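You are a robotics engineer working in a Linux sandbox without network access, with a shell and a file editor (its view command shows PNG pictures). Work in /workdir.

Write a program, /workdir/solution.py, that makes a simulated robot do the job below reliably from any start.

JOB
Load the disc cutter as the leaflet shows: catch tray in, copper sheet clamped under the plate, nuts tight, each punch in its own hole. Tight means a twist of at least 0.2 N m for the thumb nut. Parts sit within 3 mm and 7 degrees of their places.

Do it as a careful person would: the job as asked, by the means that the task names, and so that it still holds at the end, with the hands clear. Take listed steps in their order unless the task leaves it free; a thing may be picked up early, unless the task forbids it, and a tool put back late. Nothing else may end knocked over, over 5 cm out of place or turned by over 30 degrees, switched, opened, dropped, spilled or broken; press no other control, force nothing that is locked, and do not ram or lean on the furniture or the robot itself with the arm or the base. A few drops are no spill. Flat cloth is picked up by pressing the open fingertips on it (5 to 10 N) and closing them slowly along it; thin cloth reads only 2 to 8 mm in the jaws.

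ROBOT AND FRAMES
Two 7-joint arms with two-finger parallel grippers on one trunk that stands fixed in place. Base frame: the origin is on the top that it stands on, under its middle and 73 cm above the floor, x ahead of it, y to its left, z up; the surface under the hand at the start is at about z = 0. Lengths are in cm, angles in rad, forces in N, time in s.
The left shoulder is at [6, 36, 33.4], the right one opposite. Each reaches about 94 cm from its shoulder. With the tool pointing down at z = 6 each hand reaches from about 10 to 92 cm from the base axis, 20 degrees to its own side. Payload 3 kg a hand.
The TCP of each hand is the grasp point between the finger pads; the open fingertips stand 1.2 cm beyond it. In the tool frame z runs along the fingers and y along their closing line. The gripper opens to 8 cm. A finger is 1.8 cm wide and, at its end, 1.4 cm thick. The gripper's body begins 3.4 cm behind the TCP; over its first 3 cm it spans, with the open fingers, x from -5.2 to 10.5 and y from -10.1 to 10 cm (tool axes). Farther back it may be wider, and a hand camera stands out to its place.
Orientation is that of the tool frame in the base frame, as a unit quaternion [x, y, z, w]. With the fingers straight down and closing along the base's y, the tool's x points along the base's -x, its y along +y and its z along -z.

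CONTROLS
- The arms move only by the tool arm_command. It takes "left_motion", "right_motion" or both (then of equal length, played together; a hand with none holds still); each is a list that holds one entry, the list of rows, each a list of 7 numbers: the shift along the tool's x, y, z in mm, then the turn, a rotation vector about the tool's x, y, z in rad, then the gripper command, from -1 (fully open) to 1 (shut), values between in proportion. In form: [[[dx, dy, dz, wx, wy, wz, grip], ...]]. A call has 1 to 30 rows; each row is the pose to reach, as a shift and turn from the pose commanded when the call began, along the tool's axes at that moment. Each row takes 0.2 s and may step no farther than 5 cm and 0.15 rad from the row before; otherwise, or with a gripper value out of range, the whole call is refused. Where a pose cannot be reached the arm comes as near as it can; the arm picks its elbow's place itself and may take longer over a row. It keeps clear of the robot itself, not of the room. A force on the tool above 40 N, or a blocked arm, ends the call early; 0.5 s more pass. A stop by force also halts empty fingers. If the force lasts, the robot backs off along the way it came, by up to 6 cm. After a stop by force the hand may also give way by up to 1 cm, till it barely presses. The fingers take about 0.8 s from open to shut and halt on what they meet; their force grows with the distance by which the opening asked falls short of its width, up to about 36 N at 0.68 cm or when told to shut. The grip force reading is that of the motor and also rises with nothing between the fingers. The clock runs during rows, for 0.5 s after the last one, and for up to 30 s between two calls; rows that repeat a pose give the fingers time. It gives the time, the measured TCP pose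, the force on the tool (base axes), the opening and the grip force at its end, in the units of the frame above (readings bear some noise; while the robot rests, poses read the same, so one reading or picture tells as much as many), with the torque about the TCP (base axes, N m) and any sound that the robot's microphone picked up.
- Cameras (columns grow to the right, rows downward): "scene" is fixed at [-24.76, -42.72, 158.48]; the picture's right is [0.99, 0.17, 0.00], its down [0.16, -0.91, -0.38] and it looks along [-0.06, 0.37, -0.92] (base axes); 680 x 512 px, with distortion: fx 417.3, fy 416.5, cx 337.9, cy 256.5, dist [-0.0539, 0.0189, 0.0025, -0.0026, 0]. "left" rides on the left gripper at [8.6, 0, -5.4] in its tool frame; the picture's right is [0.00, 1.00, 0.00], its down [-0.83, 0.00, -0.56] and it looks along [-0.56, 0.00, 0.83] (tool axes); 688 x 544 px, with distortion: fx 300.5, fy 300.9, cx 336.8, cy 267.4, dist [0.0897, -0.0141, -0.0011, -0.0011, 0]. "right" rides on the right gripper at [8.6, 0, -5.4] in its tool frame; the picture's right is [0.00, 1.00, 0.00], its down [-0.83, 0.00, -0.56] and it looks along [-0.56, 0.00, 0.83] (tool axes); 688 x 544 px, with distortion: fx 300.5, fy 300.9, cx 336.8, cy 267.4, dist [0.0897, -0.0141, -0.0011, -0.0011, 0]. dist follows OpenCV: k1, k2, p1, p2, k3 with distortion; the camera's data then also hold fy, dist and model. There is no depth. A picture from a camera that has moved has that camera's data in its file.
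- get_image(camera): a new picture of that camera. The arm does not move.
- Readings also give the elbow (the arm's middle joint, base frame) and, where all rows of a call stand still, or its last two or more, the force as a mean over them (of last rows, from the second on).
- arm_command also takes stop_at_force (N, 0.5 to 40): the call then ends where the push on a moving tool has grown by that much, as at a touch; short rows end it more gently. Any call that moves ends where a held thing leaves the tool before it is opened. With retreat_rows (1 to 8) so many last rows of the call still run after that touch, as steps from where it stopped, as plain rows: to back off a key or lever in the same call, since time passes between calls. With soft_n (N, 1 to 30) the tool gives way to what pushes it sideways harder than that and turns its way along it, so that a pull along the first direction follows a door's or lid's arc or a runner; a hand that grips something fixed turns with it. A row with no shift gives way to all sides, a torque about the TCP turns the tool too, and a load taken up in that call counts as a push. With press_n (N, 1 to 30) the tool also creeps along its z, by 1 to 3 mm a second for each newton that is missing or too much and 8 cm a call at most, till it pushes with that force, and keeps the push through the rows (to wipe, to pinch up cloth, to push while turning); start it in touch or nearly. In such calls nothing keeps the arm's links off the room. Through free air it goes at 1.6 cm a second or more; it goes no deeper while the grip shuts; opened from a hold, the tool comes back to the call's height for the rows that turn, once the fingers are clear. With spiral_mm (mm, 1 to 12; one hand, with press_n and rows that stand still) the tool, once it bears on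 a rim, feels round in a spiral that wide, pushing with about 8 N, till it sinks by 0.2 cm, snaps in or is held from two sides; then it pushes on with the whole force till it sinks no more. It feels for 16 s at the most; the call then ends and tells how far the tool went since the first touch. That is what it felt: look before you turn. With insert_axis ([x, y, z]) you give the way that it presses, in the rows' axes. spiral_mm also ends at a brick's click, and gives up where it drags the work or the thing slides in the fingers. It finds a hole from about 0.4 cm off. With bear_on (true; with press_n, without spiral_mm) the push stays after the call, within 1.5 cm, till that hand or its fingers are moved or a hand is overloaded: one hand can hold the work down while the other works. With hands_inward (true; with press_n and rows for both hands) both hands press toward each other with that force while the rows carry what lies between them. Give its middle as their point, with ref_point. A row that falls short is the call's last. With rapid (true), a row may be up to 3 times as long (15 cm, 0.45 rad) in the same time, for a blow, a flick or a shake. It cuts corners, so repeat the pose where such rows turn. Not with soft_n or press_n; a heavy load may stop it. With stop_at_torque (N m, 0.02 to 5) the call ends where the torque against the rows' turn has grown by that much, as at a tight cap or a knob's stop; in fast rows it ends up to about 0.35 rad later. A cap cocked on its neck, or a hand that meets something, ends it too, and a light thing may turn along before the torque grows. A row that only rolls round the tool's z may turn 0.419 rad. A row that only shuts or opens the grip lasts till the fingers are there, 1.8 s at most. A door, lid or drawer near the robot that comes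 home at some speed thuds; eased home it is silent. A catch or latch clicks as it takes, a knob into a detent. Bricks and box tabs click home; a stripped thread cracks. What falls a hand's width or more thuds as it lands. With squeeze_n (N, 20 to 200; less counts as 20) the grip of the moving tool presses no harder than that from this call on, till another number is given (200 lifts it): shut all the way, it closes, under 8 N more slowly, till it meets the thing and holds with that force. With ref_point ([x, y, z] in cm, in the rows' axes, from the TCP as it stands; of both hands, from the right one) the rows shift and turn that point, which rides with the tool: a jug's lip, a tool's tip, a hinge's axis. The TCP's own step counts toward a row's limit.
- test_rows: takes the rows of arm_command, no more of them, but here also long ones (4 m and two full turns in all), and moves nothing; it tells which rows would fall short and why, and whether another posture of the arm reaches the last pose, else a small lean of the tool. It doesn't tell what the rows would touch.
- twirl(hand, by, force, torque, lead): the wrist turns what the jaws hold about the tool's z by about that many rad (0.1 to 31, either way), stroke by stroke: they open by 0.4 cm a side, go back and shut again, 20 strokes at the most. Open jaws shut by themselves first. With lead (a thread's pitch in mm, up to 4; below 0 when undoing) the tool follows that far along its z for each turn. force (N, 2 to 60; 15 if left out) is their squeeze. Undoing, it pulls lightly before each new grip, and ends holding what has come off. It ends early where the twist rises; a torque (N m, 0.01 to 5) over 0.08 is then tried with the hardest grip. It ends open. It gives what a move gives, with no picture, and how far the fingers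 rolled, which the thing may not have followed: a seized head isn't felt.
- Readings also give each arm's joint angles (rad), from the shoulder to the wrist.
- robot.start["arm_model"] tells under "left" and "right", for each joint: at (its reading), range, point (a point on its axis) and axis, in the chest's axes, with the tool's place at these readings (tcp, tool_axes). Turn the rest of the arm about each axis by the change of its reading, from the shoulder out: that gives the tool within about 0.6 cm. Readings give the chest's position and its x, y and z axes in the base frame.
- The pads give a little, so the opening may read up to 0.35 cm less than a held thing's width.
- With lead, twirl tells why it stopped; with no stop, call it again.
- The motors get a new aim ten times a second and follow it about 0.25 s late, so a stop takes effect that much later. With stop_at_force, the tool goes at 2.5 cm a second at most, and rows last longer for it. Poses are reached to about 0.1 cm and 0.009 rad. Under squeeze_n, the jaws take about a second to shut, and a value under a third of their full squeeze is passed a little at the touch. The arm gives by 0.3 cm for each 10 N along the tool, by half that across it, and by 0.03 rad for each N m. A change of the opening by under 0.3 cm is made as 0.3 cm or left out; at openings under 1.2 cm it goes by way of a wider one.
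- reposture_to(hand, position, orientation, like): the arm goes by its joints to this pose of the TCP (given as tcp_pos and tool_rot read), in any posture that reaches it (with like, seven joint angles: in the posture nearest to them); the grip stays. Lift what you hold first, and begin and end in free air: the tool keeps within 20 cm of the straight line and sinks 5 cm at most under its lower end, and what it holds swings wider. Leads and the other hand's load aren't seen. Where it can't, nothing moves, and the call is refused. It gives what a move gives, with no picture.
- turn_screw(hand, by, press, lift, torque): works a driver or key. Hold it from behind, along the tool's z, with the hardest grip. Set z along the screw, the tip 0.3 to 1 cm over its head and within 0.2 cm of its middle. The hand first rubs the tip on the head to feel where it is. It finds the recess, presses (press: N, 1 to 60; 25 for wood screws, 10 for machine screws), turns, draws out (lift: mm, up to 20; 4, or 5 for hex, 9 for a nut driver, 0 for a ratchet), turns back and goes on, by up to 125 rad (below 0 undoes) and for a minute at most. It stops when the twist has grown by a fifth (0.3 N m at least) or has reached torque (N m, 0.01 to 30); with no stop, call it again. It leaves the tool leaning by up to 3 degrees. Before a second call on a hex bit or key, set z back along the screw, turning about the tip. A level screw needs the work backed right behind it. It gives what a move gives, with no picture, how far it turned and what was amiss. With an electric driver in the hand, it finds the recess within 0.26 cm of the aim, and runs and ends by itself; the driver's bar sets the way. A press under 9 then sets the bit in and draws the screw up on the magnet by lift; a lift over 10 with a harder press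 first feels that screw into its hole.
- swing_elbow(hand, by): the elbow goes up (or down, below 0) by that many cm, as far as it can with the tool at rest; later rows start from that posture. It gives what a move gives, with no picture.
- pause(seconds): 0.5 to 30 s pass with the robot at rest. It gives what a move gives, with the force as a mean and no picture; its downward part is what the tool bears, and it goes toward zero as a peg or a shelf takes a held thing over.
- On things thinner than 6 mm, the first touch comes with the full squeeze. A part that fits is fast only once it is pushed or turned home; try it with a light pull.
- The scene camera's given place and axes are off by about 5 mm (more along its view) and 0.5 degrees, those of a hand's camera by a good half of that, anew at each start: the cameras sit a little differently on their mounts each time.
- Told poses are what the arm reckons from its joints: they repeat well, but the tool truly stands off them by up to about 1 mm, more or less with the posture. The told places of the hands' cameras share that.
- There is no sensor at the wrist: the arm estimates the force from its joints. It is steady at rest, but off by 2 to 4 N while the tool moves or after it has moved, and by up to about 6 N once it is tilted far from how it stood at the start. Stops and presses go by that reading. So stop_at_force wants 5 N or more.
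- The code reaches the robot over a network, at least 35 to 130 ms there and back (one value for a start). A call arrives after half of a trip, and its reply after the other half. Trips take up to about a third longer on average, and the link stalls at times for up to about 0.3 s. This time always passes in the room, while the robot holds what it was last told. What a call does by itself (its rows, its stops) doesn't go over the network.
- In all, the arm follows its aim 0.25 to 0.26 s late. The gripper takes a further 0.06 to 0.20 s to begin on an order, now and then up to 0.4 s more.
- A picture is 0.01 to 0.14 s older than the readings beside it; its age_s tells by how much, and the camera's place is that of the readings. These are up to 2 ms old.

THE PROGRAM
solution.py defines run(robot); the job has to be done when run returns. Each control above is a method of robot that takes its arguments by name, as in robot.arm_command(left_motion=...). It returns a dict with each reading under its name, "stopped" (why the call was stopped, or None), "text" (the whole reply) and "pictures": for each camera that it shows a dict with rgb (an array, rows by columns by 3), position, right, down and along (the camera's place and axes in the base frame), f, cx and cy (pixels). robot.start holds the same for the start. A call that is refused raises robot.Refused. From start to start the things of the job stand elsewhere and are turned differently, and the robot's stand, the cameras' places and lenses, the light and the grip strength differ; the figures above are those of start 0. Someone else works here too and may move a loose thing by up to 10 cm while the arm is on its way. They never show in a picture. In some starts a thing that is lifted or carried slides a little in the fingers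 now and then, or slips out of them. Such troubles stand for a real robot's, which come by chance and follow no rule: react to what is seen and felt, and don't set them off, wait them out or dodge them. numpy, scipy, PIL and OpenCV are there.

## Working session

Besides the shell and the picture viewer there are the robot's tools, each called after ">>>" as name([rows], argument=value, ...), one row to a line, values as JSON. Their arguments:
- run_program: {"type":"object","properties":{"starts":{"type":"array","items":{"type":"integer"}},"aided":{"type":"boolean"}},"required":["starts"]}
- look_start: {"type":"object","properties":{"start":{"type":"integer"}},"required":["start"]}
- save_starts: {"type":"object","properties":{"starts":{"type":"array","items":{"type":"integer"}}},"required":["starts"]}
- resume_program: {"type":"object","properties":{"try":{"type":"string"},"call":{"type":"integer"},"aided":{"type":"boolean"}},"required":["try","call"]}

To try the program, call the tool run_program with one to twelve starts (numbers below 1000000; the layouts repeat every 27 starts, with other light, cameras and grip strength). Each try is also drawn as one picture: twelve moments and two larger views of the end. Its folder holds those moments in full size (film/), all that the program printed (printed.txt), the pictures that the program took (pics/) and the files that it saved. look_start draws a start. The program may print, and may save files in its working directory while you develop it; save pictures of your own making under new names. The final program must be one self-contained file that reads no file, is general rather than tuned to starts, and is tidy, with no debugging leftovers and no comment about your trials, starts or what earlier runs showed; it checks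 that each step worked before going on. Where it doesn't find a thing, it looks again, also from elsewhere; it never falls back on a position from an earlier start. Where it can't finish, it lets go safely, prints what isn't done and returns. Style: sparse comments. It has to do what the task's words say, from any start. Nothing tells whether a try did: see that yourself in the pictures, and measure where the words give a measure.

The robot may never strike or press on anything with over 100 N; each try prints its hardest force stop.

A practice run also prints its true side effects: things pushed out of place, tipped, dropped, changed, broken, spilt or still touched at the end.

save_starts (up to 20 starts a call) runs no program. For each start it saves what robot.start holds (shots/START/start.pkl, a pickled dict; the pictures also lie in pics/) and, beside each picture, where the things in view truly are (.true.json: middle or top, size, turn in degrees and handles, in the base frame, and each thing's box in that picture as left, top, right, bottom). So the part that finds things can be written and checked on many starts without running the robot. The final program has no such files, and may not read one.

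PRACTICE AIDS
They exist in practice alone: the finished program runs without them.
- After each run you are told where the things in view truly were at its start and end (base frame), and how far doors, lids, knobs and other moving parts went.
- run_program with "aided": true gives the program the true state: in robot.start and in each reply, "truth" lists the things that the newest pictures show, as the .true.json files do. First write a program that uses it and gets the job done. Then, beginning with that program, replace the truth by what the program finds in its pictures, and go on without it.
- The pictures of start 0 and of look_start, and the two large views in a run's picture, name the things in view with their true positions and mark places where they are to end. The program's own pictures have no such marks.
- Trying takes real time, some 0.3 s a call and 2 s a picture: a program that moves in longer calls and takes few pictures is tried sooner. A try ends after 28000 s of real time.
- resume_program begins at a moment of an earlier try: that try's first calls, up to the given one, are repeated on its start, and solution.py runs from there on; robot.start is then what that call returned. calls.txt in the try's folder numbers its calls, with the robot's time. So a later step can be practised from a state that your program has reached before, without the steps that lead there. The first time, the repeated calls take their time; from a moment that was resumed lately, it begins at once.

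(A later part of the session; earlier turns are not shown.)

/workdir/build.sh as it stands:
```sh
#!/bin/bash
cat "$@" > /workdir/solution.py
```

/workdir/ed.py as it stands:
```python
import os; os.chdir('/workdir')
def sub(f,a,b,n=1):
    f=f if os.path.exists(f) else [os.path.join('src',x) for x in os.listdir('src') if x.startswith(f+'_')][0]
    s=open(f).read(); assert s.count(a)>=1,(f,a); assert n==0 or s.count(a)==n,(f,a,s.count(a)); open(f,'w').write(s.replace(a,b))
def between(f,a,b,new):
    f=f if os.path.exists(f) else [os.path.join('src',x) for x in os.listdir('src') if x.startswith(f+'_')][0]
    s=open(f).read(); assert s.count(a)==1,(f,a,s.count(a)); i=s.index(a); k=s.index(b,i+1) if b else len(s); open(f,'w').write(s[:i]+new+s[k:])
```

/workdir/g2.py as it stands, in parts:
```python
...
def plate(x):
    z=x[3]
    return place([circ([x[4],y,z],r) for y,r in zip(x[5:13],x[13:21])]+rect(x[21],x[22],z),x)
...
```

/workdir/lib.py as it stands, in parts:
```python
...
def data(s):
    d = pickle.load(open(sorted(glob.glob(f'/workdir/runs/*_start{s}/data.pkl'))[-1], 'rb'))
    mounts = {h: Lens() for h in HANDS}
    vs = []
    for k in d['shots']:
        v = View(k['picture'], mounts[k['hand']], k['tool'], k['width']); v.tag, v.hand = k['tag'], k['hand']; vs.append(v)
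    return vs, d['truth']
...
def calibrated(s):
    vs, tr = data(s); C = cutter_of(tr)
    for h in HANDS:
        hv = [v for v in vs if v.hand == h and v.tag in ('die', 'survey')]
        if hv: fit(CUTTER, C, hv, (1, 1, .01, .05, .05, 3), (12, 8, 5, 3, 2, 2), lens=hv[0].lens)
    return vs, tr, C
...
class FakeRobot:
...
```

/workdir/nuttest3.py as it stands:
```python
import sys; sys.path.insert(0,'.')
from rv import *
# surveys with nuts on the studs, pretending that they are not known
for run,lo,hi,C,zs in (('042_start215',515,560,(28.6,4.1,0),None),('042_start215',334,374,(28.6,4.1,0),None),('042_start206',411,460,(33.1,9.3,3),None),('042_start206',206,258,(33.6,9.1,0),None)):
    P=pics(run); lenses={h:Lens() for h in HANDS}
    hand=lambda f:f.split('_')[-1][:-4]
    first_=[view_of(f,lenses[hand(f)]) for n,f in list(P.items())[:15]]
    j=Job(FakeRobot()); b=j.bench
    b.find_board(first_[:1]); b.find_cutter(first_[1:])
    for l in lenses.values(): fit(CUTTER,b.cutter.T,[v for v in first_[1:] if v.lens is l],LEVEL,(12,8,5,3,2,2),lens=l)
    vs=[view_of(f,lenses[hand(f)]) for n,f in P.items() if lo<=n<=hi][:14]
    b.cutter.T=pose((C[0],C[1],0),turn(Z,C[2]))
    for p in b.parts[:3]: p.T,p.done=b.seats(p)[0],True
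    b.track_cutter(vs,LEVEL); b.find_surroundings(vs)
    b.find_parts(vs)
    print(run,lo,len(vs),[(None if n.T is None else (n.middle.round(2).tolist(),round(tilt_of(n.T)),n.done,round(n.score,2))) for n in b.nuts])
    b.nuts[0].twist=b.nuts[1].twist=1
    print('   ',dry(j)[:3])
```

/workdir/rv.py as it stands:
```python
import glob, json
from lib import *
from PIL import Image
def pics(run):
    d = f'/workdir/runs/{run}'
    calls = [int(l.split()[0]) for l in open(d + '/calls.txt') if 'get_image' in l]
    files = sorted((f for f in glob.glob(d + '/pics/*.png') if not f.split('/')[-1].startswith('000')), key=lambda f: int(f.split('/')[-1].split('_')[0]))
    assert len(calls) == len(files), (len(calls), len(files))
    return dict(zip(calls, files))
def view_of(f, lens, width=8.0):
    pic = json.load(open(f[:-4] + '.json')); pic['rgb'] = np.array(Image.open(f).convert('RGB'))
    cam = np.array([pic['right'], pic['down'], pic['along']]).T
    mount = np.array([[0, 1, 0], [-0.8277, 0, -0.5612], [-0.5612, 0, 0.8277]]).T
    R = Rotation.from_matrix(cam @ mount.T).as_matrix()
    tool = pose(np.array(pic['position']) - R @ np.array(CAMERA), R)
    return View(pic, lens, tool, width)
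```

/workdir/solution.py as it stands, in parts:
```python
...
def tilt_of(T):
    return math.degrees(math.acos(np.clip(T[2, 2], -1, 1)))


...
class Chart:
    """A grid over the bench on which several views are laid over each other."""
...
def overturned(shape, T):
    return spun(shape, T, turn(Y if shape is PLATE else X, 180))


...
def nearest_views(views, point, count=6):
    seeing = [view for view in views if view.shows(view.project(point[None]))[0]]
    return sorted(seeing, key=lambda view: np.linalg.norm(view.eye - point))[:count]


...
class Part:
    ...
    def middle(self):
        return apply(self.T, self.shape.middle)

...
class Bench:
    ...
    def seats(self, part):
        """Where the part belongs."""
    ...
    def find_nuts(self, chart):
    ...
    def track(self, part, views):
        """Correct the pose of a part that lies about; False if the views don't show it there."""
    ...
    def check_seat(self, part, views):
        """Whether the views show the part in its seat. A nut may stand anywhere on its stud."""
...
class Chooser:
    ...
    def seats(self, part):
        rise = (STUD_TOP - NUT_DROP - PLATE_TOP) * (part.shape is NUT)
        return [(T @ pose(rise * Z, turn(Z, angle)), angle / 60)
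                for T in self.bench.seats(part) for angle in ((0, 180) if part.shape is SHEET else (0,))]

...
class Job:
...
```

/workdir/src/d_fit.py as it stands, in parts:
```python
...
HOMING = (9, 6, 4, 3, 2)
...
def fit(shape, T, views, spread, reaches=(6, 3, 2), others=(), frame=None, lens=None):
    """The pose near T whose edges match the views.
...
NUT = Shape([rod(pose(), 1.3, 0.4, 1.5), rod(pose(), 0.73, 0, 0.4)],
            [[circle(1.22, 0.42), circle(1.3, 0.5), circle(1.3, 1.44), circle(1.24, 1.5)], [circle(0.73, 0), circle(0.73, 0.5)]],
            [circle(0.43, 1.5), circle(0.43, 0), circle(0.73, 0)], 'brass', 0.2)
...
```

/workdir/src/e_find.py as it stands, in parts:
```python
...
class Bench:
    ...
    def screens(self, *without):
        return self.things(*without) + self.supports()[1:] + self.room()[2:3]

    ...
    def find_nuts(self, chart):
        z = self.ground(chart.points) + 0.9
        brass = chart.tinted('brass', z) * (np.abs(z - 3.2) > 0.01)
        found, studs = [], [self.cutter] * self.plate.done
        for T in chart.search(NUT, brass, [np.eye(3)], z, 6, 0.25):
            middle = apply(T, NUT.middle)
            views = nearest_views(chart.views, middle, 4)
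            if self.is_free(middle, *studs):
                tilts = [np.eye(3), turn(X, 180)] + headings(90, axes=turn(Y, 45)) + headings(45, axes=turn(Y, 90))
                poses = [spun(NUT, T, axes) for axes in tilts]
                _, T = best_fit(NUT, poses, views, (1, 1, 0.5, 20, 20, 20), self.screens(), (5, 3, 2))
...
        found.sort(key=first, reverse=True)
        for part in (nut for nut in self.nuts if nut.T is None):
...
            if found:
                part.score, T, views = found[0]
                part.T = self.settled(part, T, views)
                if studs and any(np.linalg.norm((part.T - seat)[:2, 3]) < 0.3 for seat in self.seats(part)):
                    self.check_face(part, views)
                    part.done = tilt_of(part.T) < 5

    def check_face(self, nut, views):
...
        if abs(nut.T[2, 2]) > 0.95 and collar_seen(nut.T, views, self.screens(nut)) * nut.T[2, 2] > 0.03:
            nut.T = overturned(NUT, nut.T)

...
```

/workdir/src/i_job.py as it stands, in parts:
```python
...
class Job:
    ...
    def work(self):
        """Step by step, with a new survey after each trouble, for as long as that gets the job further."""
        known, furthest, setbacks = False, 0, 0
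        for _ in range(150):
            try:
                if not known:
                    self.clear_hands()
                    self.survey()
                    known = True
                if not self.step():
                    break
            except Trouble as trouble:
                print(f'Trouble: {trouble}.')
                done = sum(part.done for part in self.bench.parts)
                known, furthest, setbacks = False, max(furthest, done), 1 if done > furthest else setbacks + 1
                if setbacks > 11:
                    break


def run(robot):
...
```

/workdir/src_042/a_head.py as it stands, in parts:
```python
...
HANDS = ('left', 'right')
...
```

```bash
cd /workdir; cat > p3.py <<'E'
from ed import *
sub('e', """                    self.check_face(part, views)
                    part.done""", """                    self.check_face(part, views)
                    part.T = fit(NUT, part.T, views, (0.1, 0.1, 0.5, 1, 1, 1), HOMING, self.screens(part))
                    part.done""")
E
python p3.py; cat >> nuttest3.py <<'E'
    pickle.dump(dict(board=b.board,leaflet=b.leaflet,cutter=b.cutter.T,cloth=[(c.T,c.half) for c in b.cloth],parts=keep,lenses=[(lenses[h].mount,lenses[h].white) for h in HANDS]),open(f'st_{run[-3:]}_{lo}.pkl','wb'))
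E
sed -i 's/^    b.nuts\[0\].twist=b.nuts\[1\].twist=1/    if not b.nuts[1].done and tilt_of(b.nuts[1].T)<5: b.nuts[1].T=overturned(NUT,b.nuts[1].T)\n    keep=[(p.T,p.done) for p in b.parts]/' nuttest3.py; time python nuttest3.py
```

```text
042_start215 515 13 [([28.53, -4.52, 7.19], 0, True, np.float64(0.83)), ([28.47, 12.68, 7.28], 179, False, np.float64(0.81))]
    ['thumb nut r  RELAY y-90 l01.5 g[0.0, -0.0, 0.0] c5.8+2.0+0.8 y98 l-1>y-60 l0 1s', '10 mm punch l   g[0.0, 0.0, 4.3] c0.0+0.3+1.1 y-45 l-0>y-90 l0 1s', '12 mm punch r   g[0.0, 0.0, 4.3] c0.0+0.0+0.9 y90 l-0>y90 l-0 1s']
042_start215 334 14 [([28.53, -4.51, 7.93], 1, True, np.float64(0.86)), ([58.59, -21.58, 0.75], 0, False, np.float64(0.83))]
    ['thumb nut r  RELAY y-90 l01.5 g[-0.3, -0.0, -0.2] c7.0+2.0+0.8 y62 l-15>y-60 l0 1s', '10 mm punch l   g[0.0, 0.0, 4.3] c0.0+0.3+1.1 y-46 l-0>y-90 l0 1s', '12 mm punch r   g[0.0, 0.0, 4.3] c0.0+0.0+0.9 y90 l-0>y90 l-0 1s']
042_start206 411 14 [([33.61, 0.75, 7.15], 0, True, np.float64(0.73)), ([32.59, 17.86, 7.17], 178, False, np.float64(0.68))]
    ['thumb nut r  RELAY y-90 l01.5 g[0.0, -0.0, 0.0] c5.8+2.5+0.8 y155 l-2>y-42 l-0 1s', '10 mm punch l   g[0.0, 0.0, 4.3] c0.0+0.0+1.2 y-60 l-0>y-87 l-0 1s', '12 mm punch r   g[0.0, 0.0, 4.3] c0.0+0.0+0.9 y90 l0>y93 l0 1s']
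042_start206 206 14 [([33.62, 0.5, 7.91], 1, True, np.float64(0.75)), ([49.47, 37.88, 0.75], 0, False, np.float64(0.67))]
    ['16 mm punch l ASIDE[-14.0, -5.0, 0.0] T0  g[0.0, 0.0, 4.3] c0.0+0.0+1.0 y-45 l0>y-180 l-0 2s', 'thumb nut l  RELAY y-90 l01.5 g[0.0, -0.0, 0.0] c5.8+0.1+0.2 y-11 l0>y120 l0 1s', '10 mm punch l   g[0.0, 0.0, 4.3] c0.0+0.0+1.1 y-60 l0>y-90 l-0 1s']
real	1m31.511s
user	1m38.358s
sys	0m0.342s
```

```bash
cd /workdir; grep -c "check_face" src/e_find.py; grep -n "while " src/*.py; ./build.sh src/*.py; python -c "import solution; print('ok')"; cp solution.py solution_043.py; rm -rf src_043; cp -r src src_043; diff solution_042.py solution.py; python -c "print([(s,s%27) for s in (221,248,212,230,242)])"
```

```text
4
src/g_plan.py:111:        while True:
src/g_plan.py:115:            while path[0]:
src/g_plan.py:128:        while len(refused) < 5:
src/h_moves.py:376:        while True:
src/i_job.py:319:            # These parts hide the cutter while they are held, and each arm reckons places a little differently.
ok
574a575
> COLLAR = Shape(NUT.blocks, marks=[circle(0.73, 0), circle(0.73, 0.39)], step=0.2)
584a586
> SAME_DISC = pose(1.94 * Z, turn(X, 180))
717a720,727
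> def collar_seen(T, views, others):
>     """Evidence that a nut that lies flat has its collar up (above 0) or down (below 0)."""
>     spread = (0.5, 0.5, 0.2, 3, 3, 3)
>     down_score, down = best_fit(NUT, [T if T[2, 2] > 0 else overturned(NUT, T)], views, spread, others)
>     up_score, up = best_fit(NUT, [overturned(NUT, down), down @ SAME_DISC], views, spread, others, (6, 4, 3, 2))
>     return up_score - down_score + agreement(COLLAR, up, views, others)[0] / 2 - 0.13
> 
> 
885,887c895,897
<     def is_free(self, point):
<         local = apply(inverse(self.board), point)
<         return abs(local[1]) < 50 and local[0] < 38 and gap(point[None], self.things(self.tray) + self.trunk + self.room()[:3]) > 0.2
---
>     def is_free(self, point, *without):
>         x, y, _ = apply(inverse(self.board), point)
>         return abs(y) < 50 and x < 38 and gap(point[None], self.things(self.tray, *without) + self.trunk + self.room()[:3]) > 0.2
897c907
<         found = []
---
>         found, studs = [], [self.cutter] * self.plate.done
901c911
<             if self.is_free(middle):
---
>             if self.is_free(middle, *studs):
905,906c915
<                 flipped = T @ pose(1.94 * Z, turn(X, 180))
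<                 found.append((*best_fit(NUT, [T, flipped], views, LOOSE, self.screens(), (4, 3, 2)), views))
---
>                 found.append((*best_fit(NUT, [T, T @ SAME_DISC], views, LOOSE, self.screens(), (4, 3, 2)), views))
909c918
<             found = [nut for nut in found if nut[0] > 0.4 and self.is_free(apply(nut[1], NUT.middle))]
---
>             found = [nut for nut in found if nut[0] > 0.4 and self.is_free(apply(nut[1], NUT.middle), *studs)]
911c920,930
<                 part.T, part.score = self.settled(part, *found[0][1:]), found[0][0]
---
>                 part.score, T, views = found[0]
>                 part.T = self.settled(part, T, views)
>                 if studs and any(np.linalg.norm((part.T - seat)[:2, 3]) < 0.3 for seat in self.seats(part)):
>                     self.check_face(part, views)
>                     part.T = fit(NUT, part.T, views, (0.1, 0.1, 0.5, 1, 1, 1), HOMING, self.screens(part))
>                     part.done = tilt_of(part.T) < 5
> 
>     def check_face(self, nut, views):
>         """Correct which face of a flat nut is up; that shows only from near by."""
>         if abs(nut.T[2, 2]) > 0.95 and collar_seen(nut.T, views, self.screens(nut)) * nut.T[2, 2] > 0.03:
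>             nut.T = overturned(NUT, nut.T)
964c983,985
<         level = min(tilt_of(part.T), abs(tilt_of(part.T) - 90)) < 0.8
---
>         if part.shape is NUT and len(views) == 1:
>             self.check_face(part, views)
>         level = abs((tilt_of(part.T) + 45) % 90 - 45) < 0.8
982a1004,1005
>         if part.shape is NUT:
>             self.check_face(part, views)
986,987c1009,1010
<         return (part.score > (0.3 if part.size else 0.35 if round_ else 0.48) and max(turned, tilt_of(part.T)) < 4 and math.hypot(x, y) < allowed
<                 and -0.35 < z < (1.25 if part.shape is NUT else 0.28))
---
>         return (part.score > (0.3 if part.size else 0.35 if round_ else 0.48) and max(turned, tilt_of(part.T)) < 4
>                 and math.hypot(x, y) < allowed and -0.35 < z < (1.25 if part.shape is NUT else 0.28))
1060,1064c1083,1087
<         rows = self.rows(goals, pace)
<         while len(rows) + rest > 30:
<             pace *= 1.3
<             rows = self.rows(goals, pace)
<         return self.command(rows + rows[-1:] * rest, **options)['stopped']
---
>         for faster in 1.3 ** np.arange(16):
>             rows = self.rows(goals, pace * faster)
>             if len(rows) + rest <= 30:
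>                 return self.command(rows + rows[-1:] * rest, **options)['stopped']
>         raise Trouble(f'the {self.name} hand would have to turn too far')
1634c1657
<             clearing = self.next_move(move.blockers[0], False, fixed + [part], swept)
---
>             clearing = len(fixed) < 5 and self.next_move(move.blockers[0], False, fixed + [part], swept)
1804a1828,1830
>         if part.shape is NUT and grip.askew:
>             # Reckoned to sit as the grip has it, a nut from its rim will be let go half upright.
>             squared = pose()
1846a1873,1874
>             if apart(part.T, arm.tool @ inverse(self.grip.tool))[0] < 1:
>                 self.release()
1992a2021
>         as_planned = part is move.part or not move.final
1995c2024,2025
<         self.put(move.place if part is move.part or not move.final else None, move.goals, move.final)
---
>             as_planned &= apart(self.grip.tool, move.grip.relay.tool)[1] < 5
>         self.put(move.place if as_planned else None, move.goals, move.final)
[(221, 5), (248, 5), (212, 23), (230, 14), (242, 26)]
```

>>> run_program(starts=[206,215,223,161,158,221])

```text
start 206: the program crashed; ended at 355 s after 221 calls; force stops 0; side effects: none; picture: runs/043_start206/film.png
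truly, at the start (base frame, cm): catch tray middle [31.3, -15.8, 1.8], turned 7.0 degrees; copper sheet middle [29.0, 29.1, 2.2], turned -90.0 degrees; guide plate middle [44.1, 9.1, 2.3], turned -90.0 degrees; ten millimetre punch middle [43.6, 29.1, 3.5], turned -90.0 degrees; twelve millimetre punch middle [43.6, -6.3, 3.5], turned -90.0 degrees; fourteen millimetre punch middle [24.4, -3.4, 3.5], turned 179.0 degrees; sixteen millimetre punch middle [51.8, 36.6, 2.6], turned 163.0 degrees; nineteen millimetre punch middle [37.4, -6.9, 3.5], turned 105.0 degrees; twenty-two millimetre punch middle [50.2, -9.6, 1.1], turned 90.0 degrees; thumb nut middle [9.3, 17.9, 0.8], turned -165.0 degrees; thumb nut middle [47.3, 39.9, 0.8], turned -41.0 degrees; leaflet middle [63.1, 5.6, 13.3], turned -90.0 degrees; disc cutter base middle [33.6, 9.1, 4.5], turned -90.0 degrees; green work board middle [35.6, 9.1, 1.2], turned -90.0 degrees; blue cloth middle [45.1, -36.9, 1.6], its own corners [[49.8, -46.9, 0.5], [44.6, -37.2, 0.1], [36.0, -25.8, 0.1], [51.8, -38.8, 0.1]], 26% lying open
truly, at the end (base frame, cm): catch tray middle [32.2, 9.1, 2.2], turned -90.0 degrees; copper sheet middle [33.6, 9.1, 5.2], turned -90.0 degrees; guide plate middle [33.7, 9.1, 5.8], turned -90.0 degrees; ten millimetre punch middle [43.6, 29.1, 3.5], turned -90.0 degrees; twelve millimetre punch middle [43.6, -6.3, 3.5], turned -90.0 degrees; fourteen millimetre punch middle [24.4, -3.4, 3.5], turned 179.0 degrees; sixteen millimetre punch middle [51.8, 36.6, 2.6], turned 163.0 degrees; nineteen millimetre punch middle [37.4, -6.9, 3.5], turned 105.0 degrees; twenty-two millimetre punch middle [50.2, -9.6, 1.1], turned 90.0 degrees; thumb nut middle [9.3, 17.9, 0.8], turned -159.0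 degrees; thumb nut middle [47.3, 39.9, 0.8], turned -41.0 degrees; disc cutter base middle [33.6, 9.1, 4.5], turned -90.0 degrees; green work board middle [35.6, 9.1, 1.2], turned -90.0 degrees; leaflet middle [63.1, 5.6, 13.3], turned -90.0 degrees
Trouble: a part slipped out of the fingers.
Traceback (most recent call last):
  File "solution.py", line 2192, in run
    job.work()
    ~~~~~~~~^^
  File "solution.py", line 2178, in work
    self.survey()
    ~~~~~~~~~~~^^
  File "solution.py", line 1798, in survey
    bench.find_parts(views)
    ~~~~~~~~~~~~~~~~^^^^^^^
  File "solution.py", line 977, in find_parts
    self.find_nuts(chart)
    ~~~~~~~~~~~~~~^^^^^^^
  File "solution.py", line 907, in find_nuts
    found, studs = [], [self.cutter] * self.plate.done
                       ~~~~~~~~~~~~~~^~~~~~~~~~~~~~~~~
TypeError: can't multiply sequence by non-int of type 'numpy.bool'

start 215: the program ran to its end; ended at 1364 s after 707 calls; force stops 0; side effects: none; picture: runs/043_start215/film.png
truly, at the start (base frame, cm): catch tray middle [28.4, -19.0, 1.8], turned -73.0 degrees; copper sheet middle [24.0, 24.1, 2.2], turned -90.0 degrees; guide plate middle [39.1, 4.1, 2.3], turned -90.0 degrees; ten millimetre punch middle [38.6, 24.1, 3.5], turned -90.0 degrees; sixteen millimetre punch middle [36.4, 38.0, 2.6], turned 73.0 degrees; nineteen millimetre punch middle [46.0, -22.9, 2.6], turned 154.0 degrees; twenty-two millimetre punch middle [25.3, 40.2, 2.6], turned -15.0 degrees; thumb nut middle [20.7, 9.8, 1.7], turned -10.0 degrees; thumb nut middle [9.1, 16.8, 0.8], turned -116.0 degrees; leaflet middle [56.4, 5.6, 13.3], turned -87.0 degrees; green work board middle [30.6, 4.1, 1.2], turned -90.0 degrees; disc cutter base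 middle [28.6, 4.1, 4.5], turned -90.0 degrees
truly, at the end (base frame, cm): catch tray middle [27.1, 4.0, 2.2], turned -90.0 degrees; copper sheet middle [28.5, 4.1, 5.2], turned -90.0 degrees; guide plate middle [28.6, 4.1, 5.8], turned -90.0 degrees; ten millimetre punch middle [28.6, 10.0, 7.8], turned -136.0 degrees; twelve millimetre punch middle [28.6, 8.2, 7.8], turned -90.0 degrees; fourteen millimetre punch middle [28.6, 6.2, 7.8], turned 95.0 degrees; sixteen millimetre punch middle [28.6, 4.0, 7.8], turned 42.0 degrees; nineteen millimetre punch middle [28.6, 1.6, 7.8], turned -177.0 degrees; twenty-two millimetre punch middle [28.6, -1.2, 7.8], turned -62.0 degrees; thumb nut middle [28.6, 12.7, 7.2], turned -52.0 degrees; thumb nut middle [28.6, -4.5, 7.2], turned 47.0 degrees
Trouble: a part slipped out of the fingers.
Trouble: a part slipped out of the fingers.
The disc cutter is loaded.

start 223: the program crashed; ended at 533 s after 332 calls; force stops 0; side effects: none; picture: runs/043_start223/film.png
truly, at the start (base frame, cm): catch tray middle [27.2, -7.4, 1.8], turned -180.0 degrees; copper sheet middle [29.0, 34.1, 2.2], turned -90.0 degrees; guide plate middle [44.1, 14.1, 2.3], turned -90.0 degrees; ten millimetre punch middle [43.6, 34.1, 3.5], turned -90.0 degrees; twelve millimetre punch middle [43.6, -1.3, 3.5], turned -90.0 degrees; fourteen millimetre punch middle [20.7, 2.3, 0.7], turned 90.0 degrees; sixteen millimetre punch middle [19.5, 30.6, 2.6], turned -13.0 degrees; twenty-two millimetre punch middle [25.6, 15.7, 3.5], turned 125.0 degrees; thumb nut middle [48.6, 40.3, 0.9], turned -80.0 degrees; leaflet middle [61.3, 13.5, 13.3], turned -88.0 degrees
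truly, at the end (base frame, cm): catch tray middle [32.1, 14.1, 2.2], turned -90.0 degrees; copper sheet middle [33.6, 14.1, 5.2], turned -90.0 degrees; guide plate middle [33.6, 14.2, 5.8], turned -90.0 degrees; ten millimetre punch middle [43.6, 34.1, 3.5], turned -90.0 degrees; twelve millimetre punch middle [43.6, -1.3, 3.5], turned -90.0 degrees; fourteen millimetre punch middle [20.7, 2.3, 0.7], turned 90.0 degrees; sixteen millimetre punch middle [19.5, 30.6, 2.6], turned -13.0 degrees; nineteen millimetre punch middle [39.4, -10.7, 3.5], turned -51.0 degrees; twenty-two millimetre punch middle [12.1, 14.2, 2.6], turned 170.0 degrees; thumb nut middle [48.6, 40.3, 0.9], turned -80.0 degrees; thumb nut middle [12.1, 23.2, 0.8], turned -106.0 degrees; disc cutter base middle [33.6, 14.1, 4.5], turned -90.0 degrees; green work board middle [35.6, 14.1, 1.2], turned -90.0 degrees; leaflet middle [61.3, 13.5, 13.3], turned -88.0 degrees
Trouble: a part slipped out of the fingers.
Trouble: the thumb nut is not where it was.
Traceback (most recent call last):
  File "solution.py", line 2192, in run
    job.work()
    ~~~~~~~~^^
  File "solution.py", line 2178, in work
    self.survey()
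    ~~~~~~~~~~~^^
  File "solution.py", line 1798, in survey
    bench.find_parts(views)
    ~~~~~~~~~~~~~~~~^^^^^^^
  File "solution.py", line 977, in find_parts
    self.find_nuts(chart)
    ~~~~~~~~~~~~~~^^^^^^^
  File "solution.py", line 907, in find_nuts
    found, studs = [], [self.cutter] * self.plate.done
                       ~~~~~~~~~~~~~~^~~~~~~~~~~~~~~~~
TypeError: can't multiply sequence by non-int of type 'numpy.bool'

start 161: the program ran to its end; ended at 1084 s after 559 calls; force stops 0; side effects: none; picture: runs/043_start161/film.png
truly, at the start (base frame, cm): catch tray middle [28.4, -19.0, 1.8], turned -73.0 degrees; copper sheet middle [24.0, 24.1, 2.2], turned -90.0 degrees; guide plate middle [39.1, 4.1, 2.3], turned -90.0 degrees; ten millimetre punch middle [38.6, 24.1, 3.5], turned -90.0 degrees; sixteen millimetre punch middle [36.4, 38.0, 2.6], turned 73.0 degrees; nineteen millimetre punch middle [46.1, -22.9, 2.6], turned 154.0 degrees; twenty-two millimetre punch middle [25.3, 40.2, 2.6], turned -15.0 degrees; thumb nut middle [20.7, 9.8, 1.7], turned -10.0 degrees; thumb nut middle [9.1, 16.8, 0.8], turned -116.0 degrees; leaflet middle [56.4, 5.6, 13.3], turned -87.0 degrees; disc cutter base middle [28.6, 4.1, 4.5], turned -90.0 degrees; green work board middle [30.6, 4.1, 1.2], turned -90.0 degrees
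truly, at the end (base frame, cm): catch tray middle [27.4, 4.1, 2.2], turned -90.0 degrees; copper sheet middle [28.7, 4.1, 5.2], turned -90.0 degrees; guide plate middle [28.7, 4.1, 5.8], turned -90.0 degrees; ten millimetre punch middle [28.7, 10.0, 7.8], turned -136.0 degrees; twelve millimetre punch middle [28.7, 8.2, 7.8], turned -90.0 degrees; fourteen millimetre punch middle [28.7, 6.2, 7.8], turned -74.0 degrees; sixteen millimetre punch middle [28.7, 4.0, 7.8], turned 42.0 degrees; nineteen millimetre punch middle [28.7, 1.6, 7.8], turned -178.0 degrees; twenty-two millimetre punch middle [28.7, -1.2, 7.8], turned -64.0 degrees; thumb nut middle [28.6, -4.5, 7.2], turned -151.0 degrees; thumb nut middle [28.6, 12.7, 7.2], turned 128.0 degrees
The disc cutter is loaded.

start 158: the program ran to its end; ended at 1316 s after 602 calls; force stops 0; side effects: none; picture: runs/043_start158/film.png
truly, at the start (base frame, cm): catch tray middle [21.6, -13.8, 1.5], turned -76.0 degrees; copper sheet middle [29.0, 29.1, 2.2], turned -90.0 degrees; guide plate middle [44.1, 9.1, 2.3], turned -90.0 degrees; ten millimetre punch middle [43.6, 29.1, 3.5], turned -90.0 degrees; twelve millimetre punch middle [43.6, -6.3, 3.5], turned -90.0 degrees; fourteen millimetre punch middle [39.4, -13.5, 3.5], turned -13.0 degrees; sixteen millimetre punch middle [40.5, 35.8, 3.5], turned -70.0 degrees; nineteen millimetre punch middle [36.0, -13.5, 3.5], turned 12.0 degrees; twenty-two millimetre punch middle [39.5, -5.1, 3.5], turned 100.0 degrees; thumb nut middle [17.2, 22.6, 0.8], turned -151.0 degrees; leaflet middle [60.4, 7.3, 13.3], turned -94.0 degrees; disc cutter base middle [33.6, 9.1, 4.5], turned -90.0 degrees; green work board middle [35.6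, 9.1, 1.2], turned -90.0 degrees; blue cloth middle [45.1, -36.8, 1.6], its own corners [[49.8, -46.9, 0.5], [44.6, -37.2, 0.1], [36.0, -25.8, 0.1], [51.8, -38.8, 0.1]], 26% lying open
truly, at the end (base frame, cm): catch tray middle [32.2, 9.2, 2.2], turned -90.0 degrees; copper sheet middle [33.6, 9.1, 5.2], turned -90.0 degrees; guide plate middle [33.7, 9.1, 5.8], turned -90.0 degrees; ten millimetre punch middle [33.7, 15.1, 7.8], turned -121.0 degrees; twelve millimetre punch middle [33.7, 13.2, 7.8], turned -135.0 degrees; fourteen millimetre punch middle [33.6, 11.2, 7.8], turned 61.0 degrees; sixteen millimetre punch middle [33.6, 9.0, 7.8], turned -129.0 degrees; nineteen millimetre punch middle [33.6, 6.6, 7.8], turned 26.0 degrees; twenty-two millimetre punch middle [33.6, 3.8, 7.8], turned 96.0 degrees; thumb nut middle [33.6, 0.5, 7.2], turned 29.0 degrees; thumb nut middle [33.6, 17.7, 7.2], turned -163.0 degrees
Trouble: a part slipped out of the fingers.
The disc cutter is loaded.

start 221: the program ran to its end; ended at 1187 s after 599 calls; force stops 0; side effects: none; picture: runs/043_start221/film.png
truly, at the start (base frame, cm): catch tray middle [18.2, -6.2, 1.3], turned -60.0 degrees; copper sheet middle [29.0, 29.1, 2.2], turned -90.0 degrees; guide plate middle [44.4, 7.0, 2.3], turned -80.0 degrees; ten millimetre punch middle [43.6, 29.1, 3.5], turned -90.0 degrees; fourteen millimetre punch middle [25.3, -17.1, 3.5], turned 45.0 degrees; sixteen millimetre punch middle [50.2, 25.8, 0.8], turned 91.0 degrees; nineteen millimetre punch middle [30.6, -10.2, 3.5], turned 126.0 degrees; twenty-two millimetre punch middle [15.8, 14.2, 2.6], turned 131.0 degrees; thumb nut middle [49.0, 35.1, 1.3], turned -87.0 degrees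; leaflet middle [62.3, 10.2, 13.3], turned -93.0 degrees; disc cutter base middle [33.6, 9.1, 4.5], turned -90.0 degrees; green work board middle [35.6, 9.1, 1.2], turned -90.0 degrees
truly, at the end (base frame, cm): catch tray middle [32.3, 9.1, 2.2], turned -90.0 degrees; copper sheet middle [33.6, 9.2, 5.2], turned -90.0 degrees; guide plate middle [33.6, 9.2, 5.8], turned -90.0 degrees; ten millimetre punch middle [33.6, 15.1, 7.8], turned -120.0 degrees; twelve millimetre punch middle [33.6, 13.3, 7.8], turned -90.0 degrees; fourteen millimetre punch middle [33.7, 11.3, 7.8], turned 75.0 degrees; sixteen millimetre punch middle [33.7, 9.1, 7.8], turned -163.0 degrees; nineteen millimetre punch middle [33.7, 6.6, 7.8], turned 124.0 degrees; twenty-two millimetre punch middle [33.6, 3.9, 7.8], turned 88.0 degrees; thumb nut middle [33.6, 17.7, 7.2], turned -104.0 degrees; thumb nut middle [33.6, 0.5, 7.2], turned 176.0 degrees
Trouble: the catch tray is not where it was.
The disc cutter is loaded.
```

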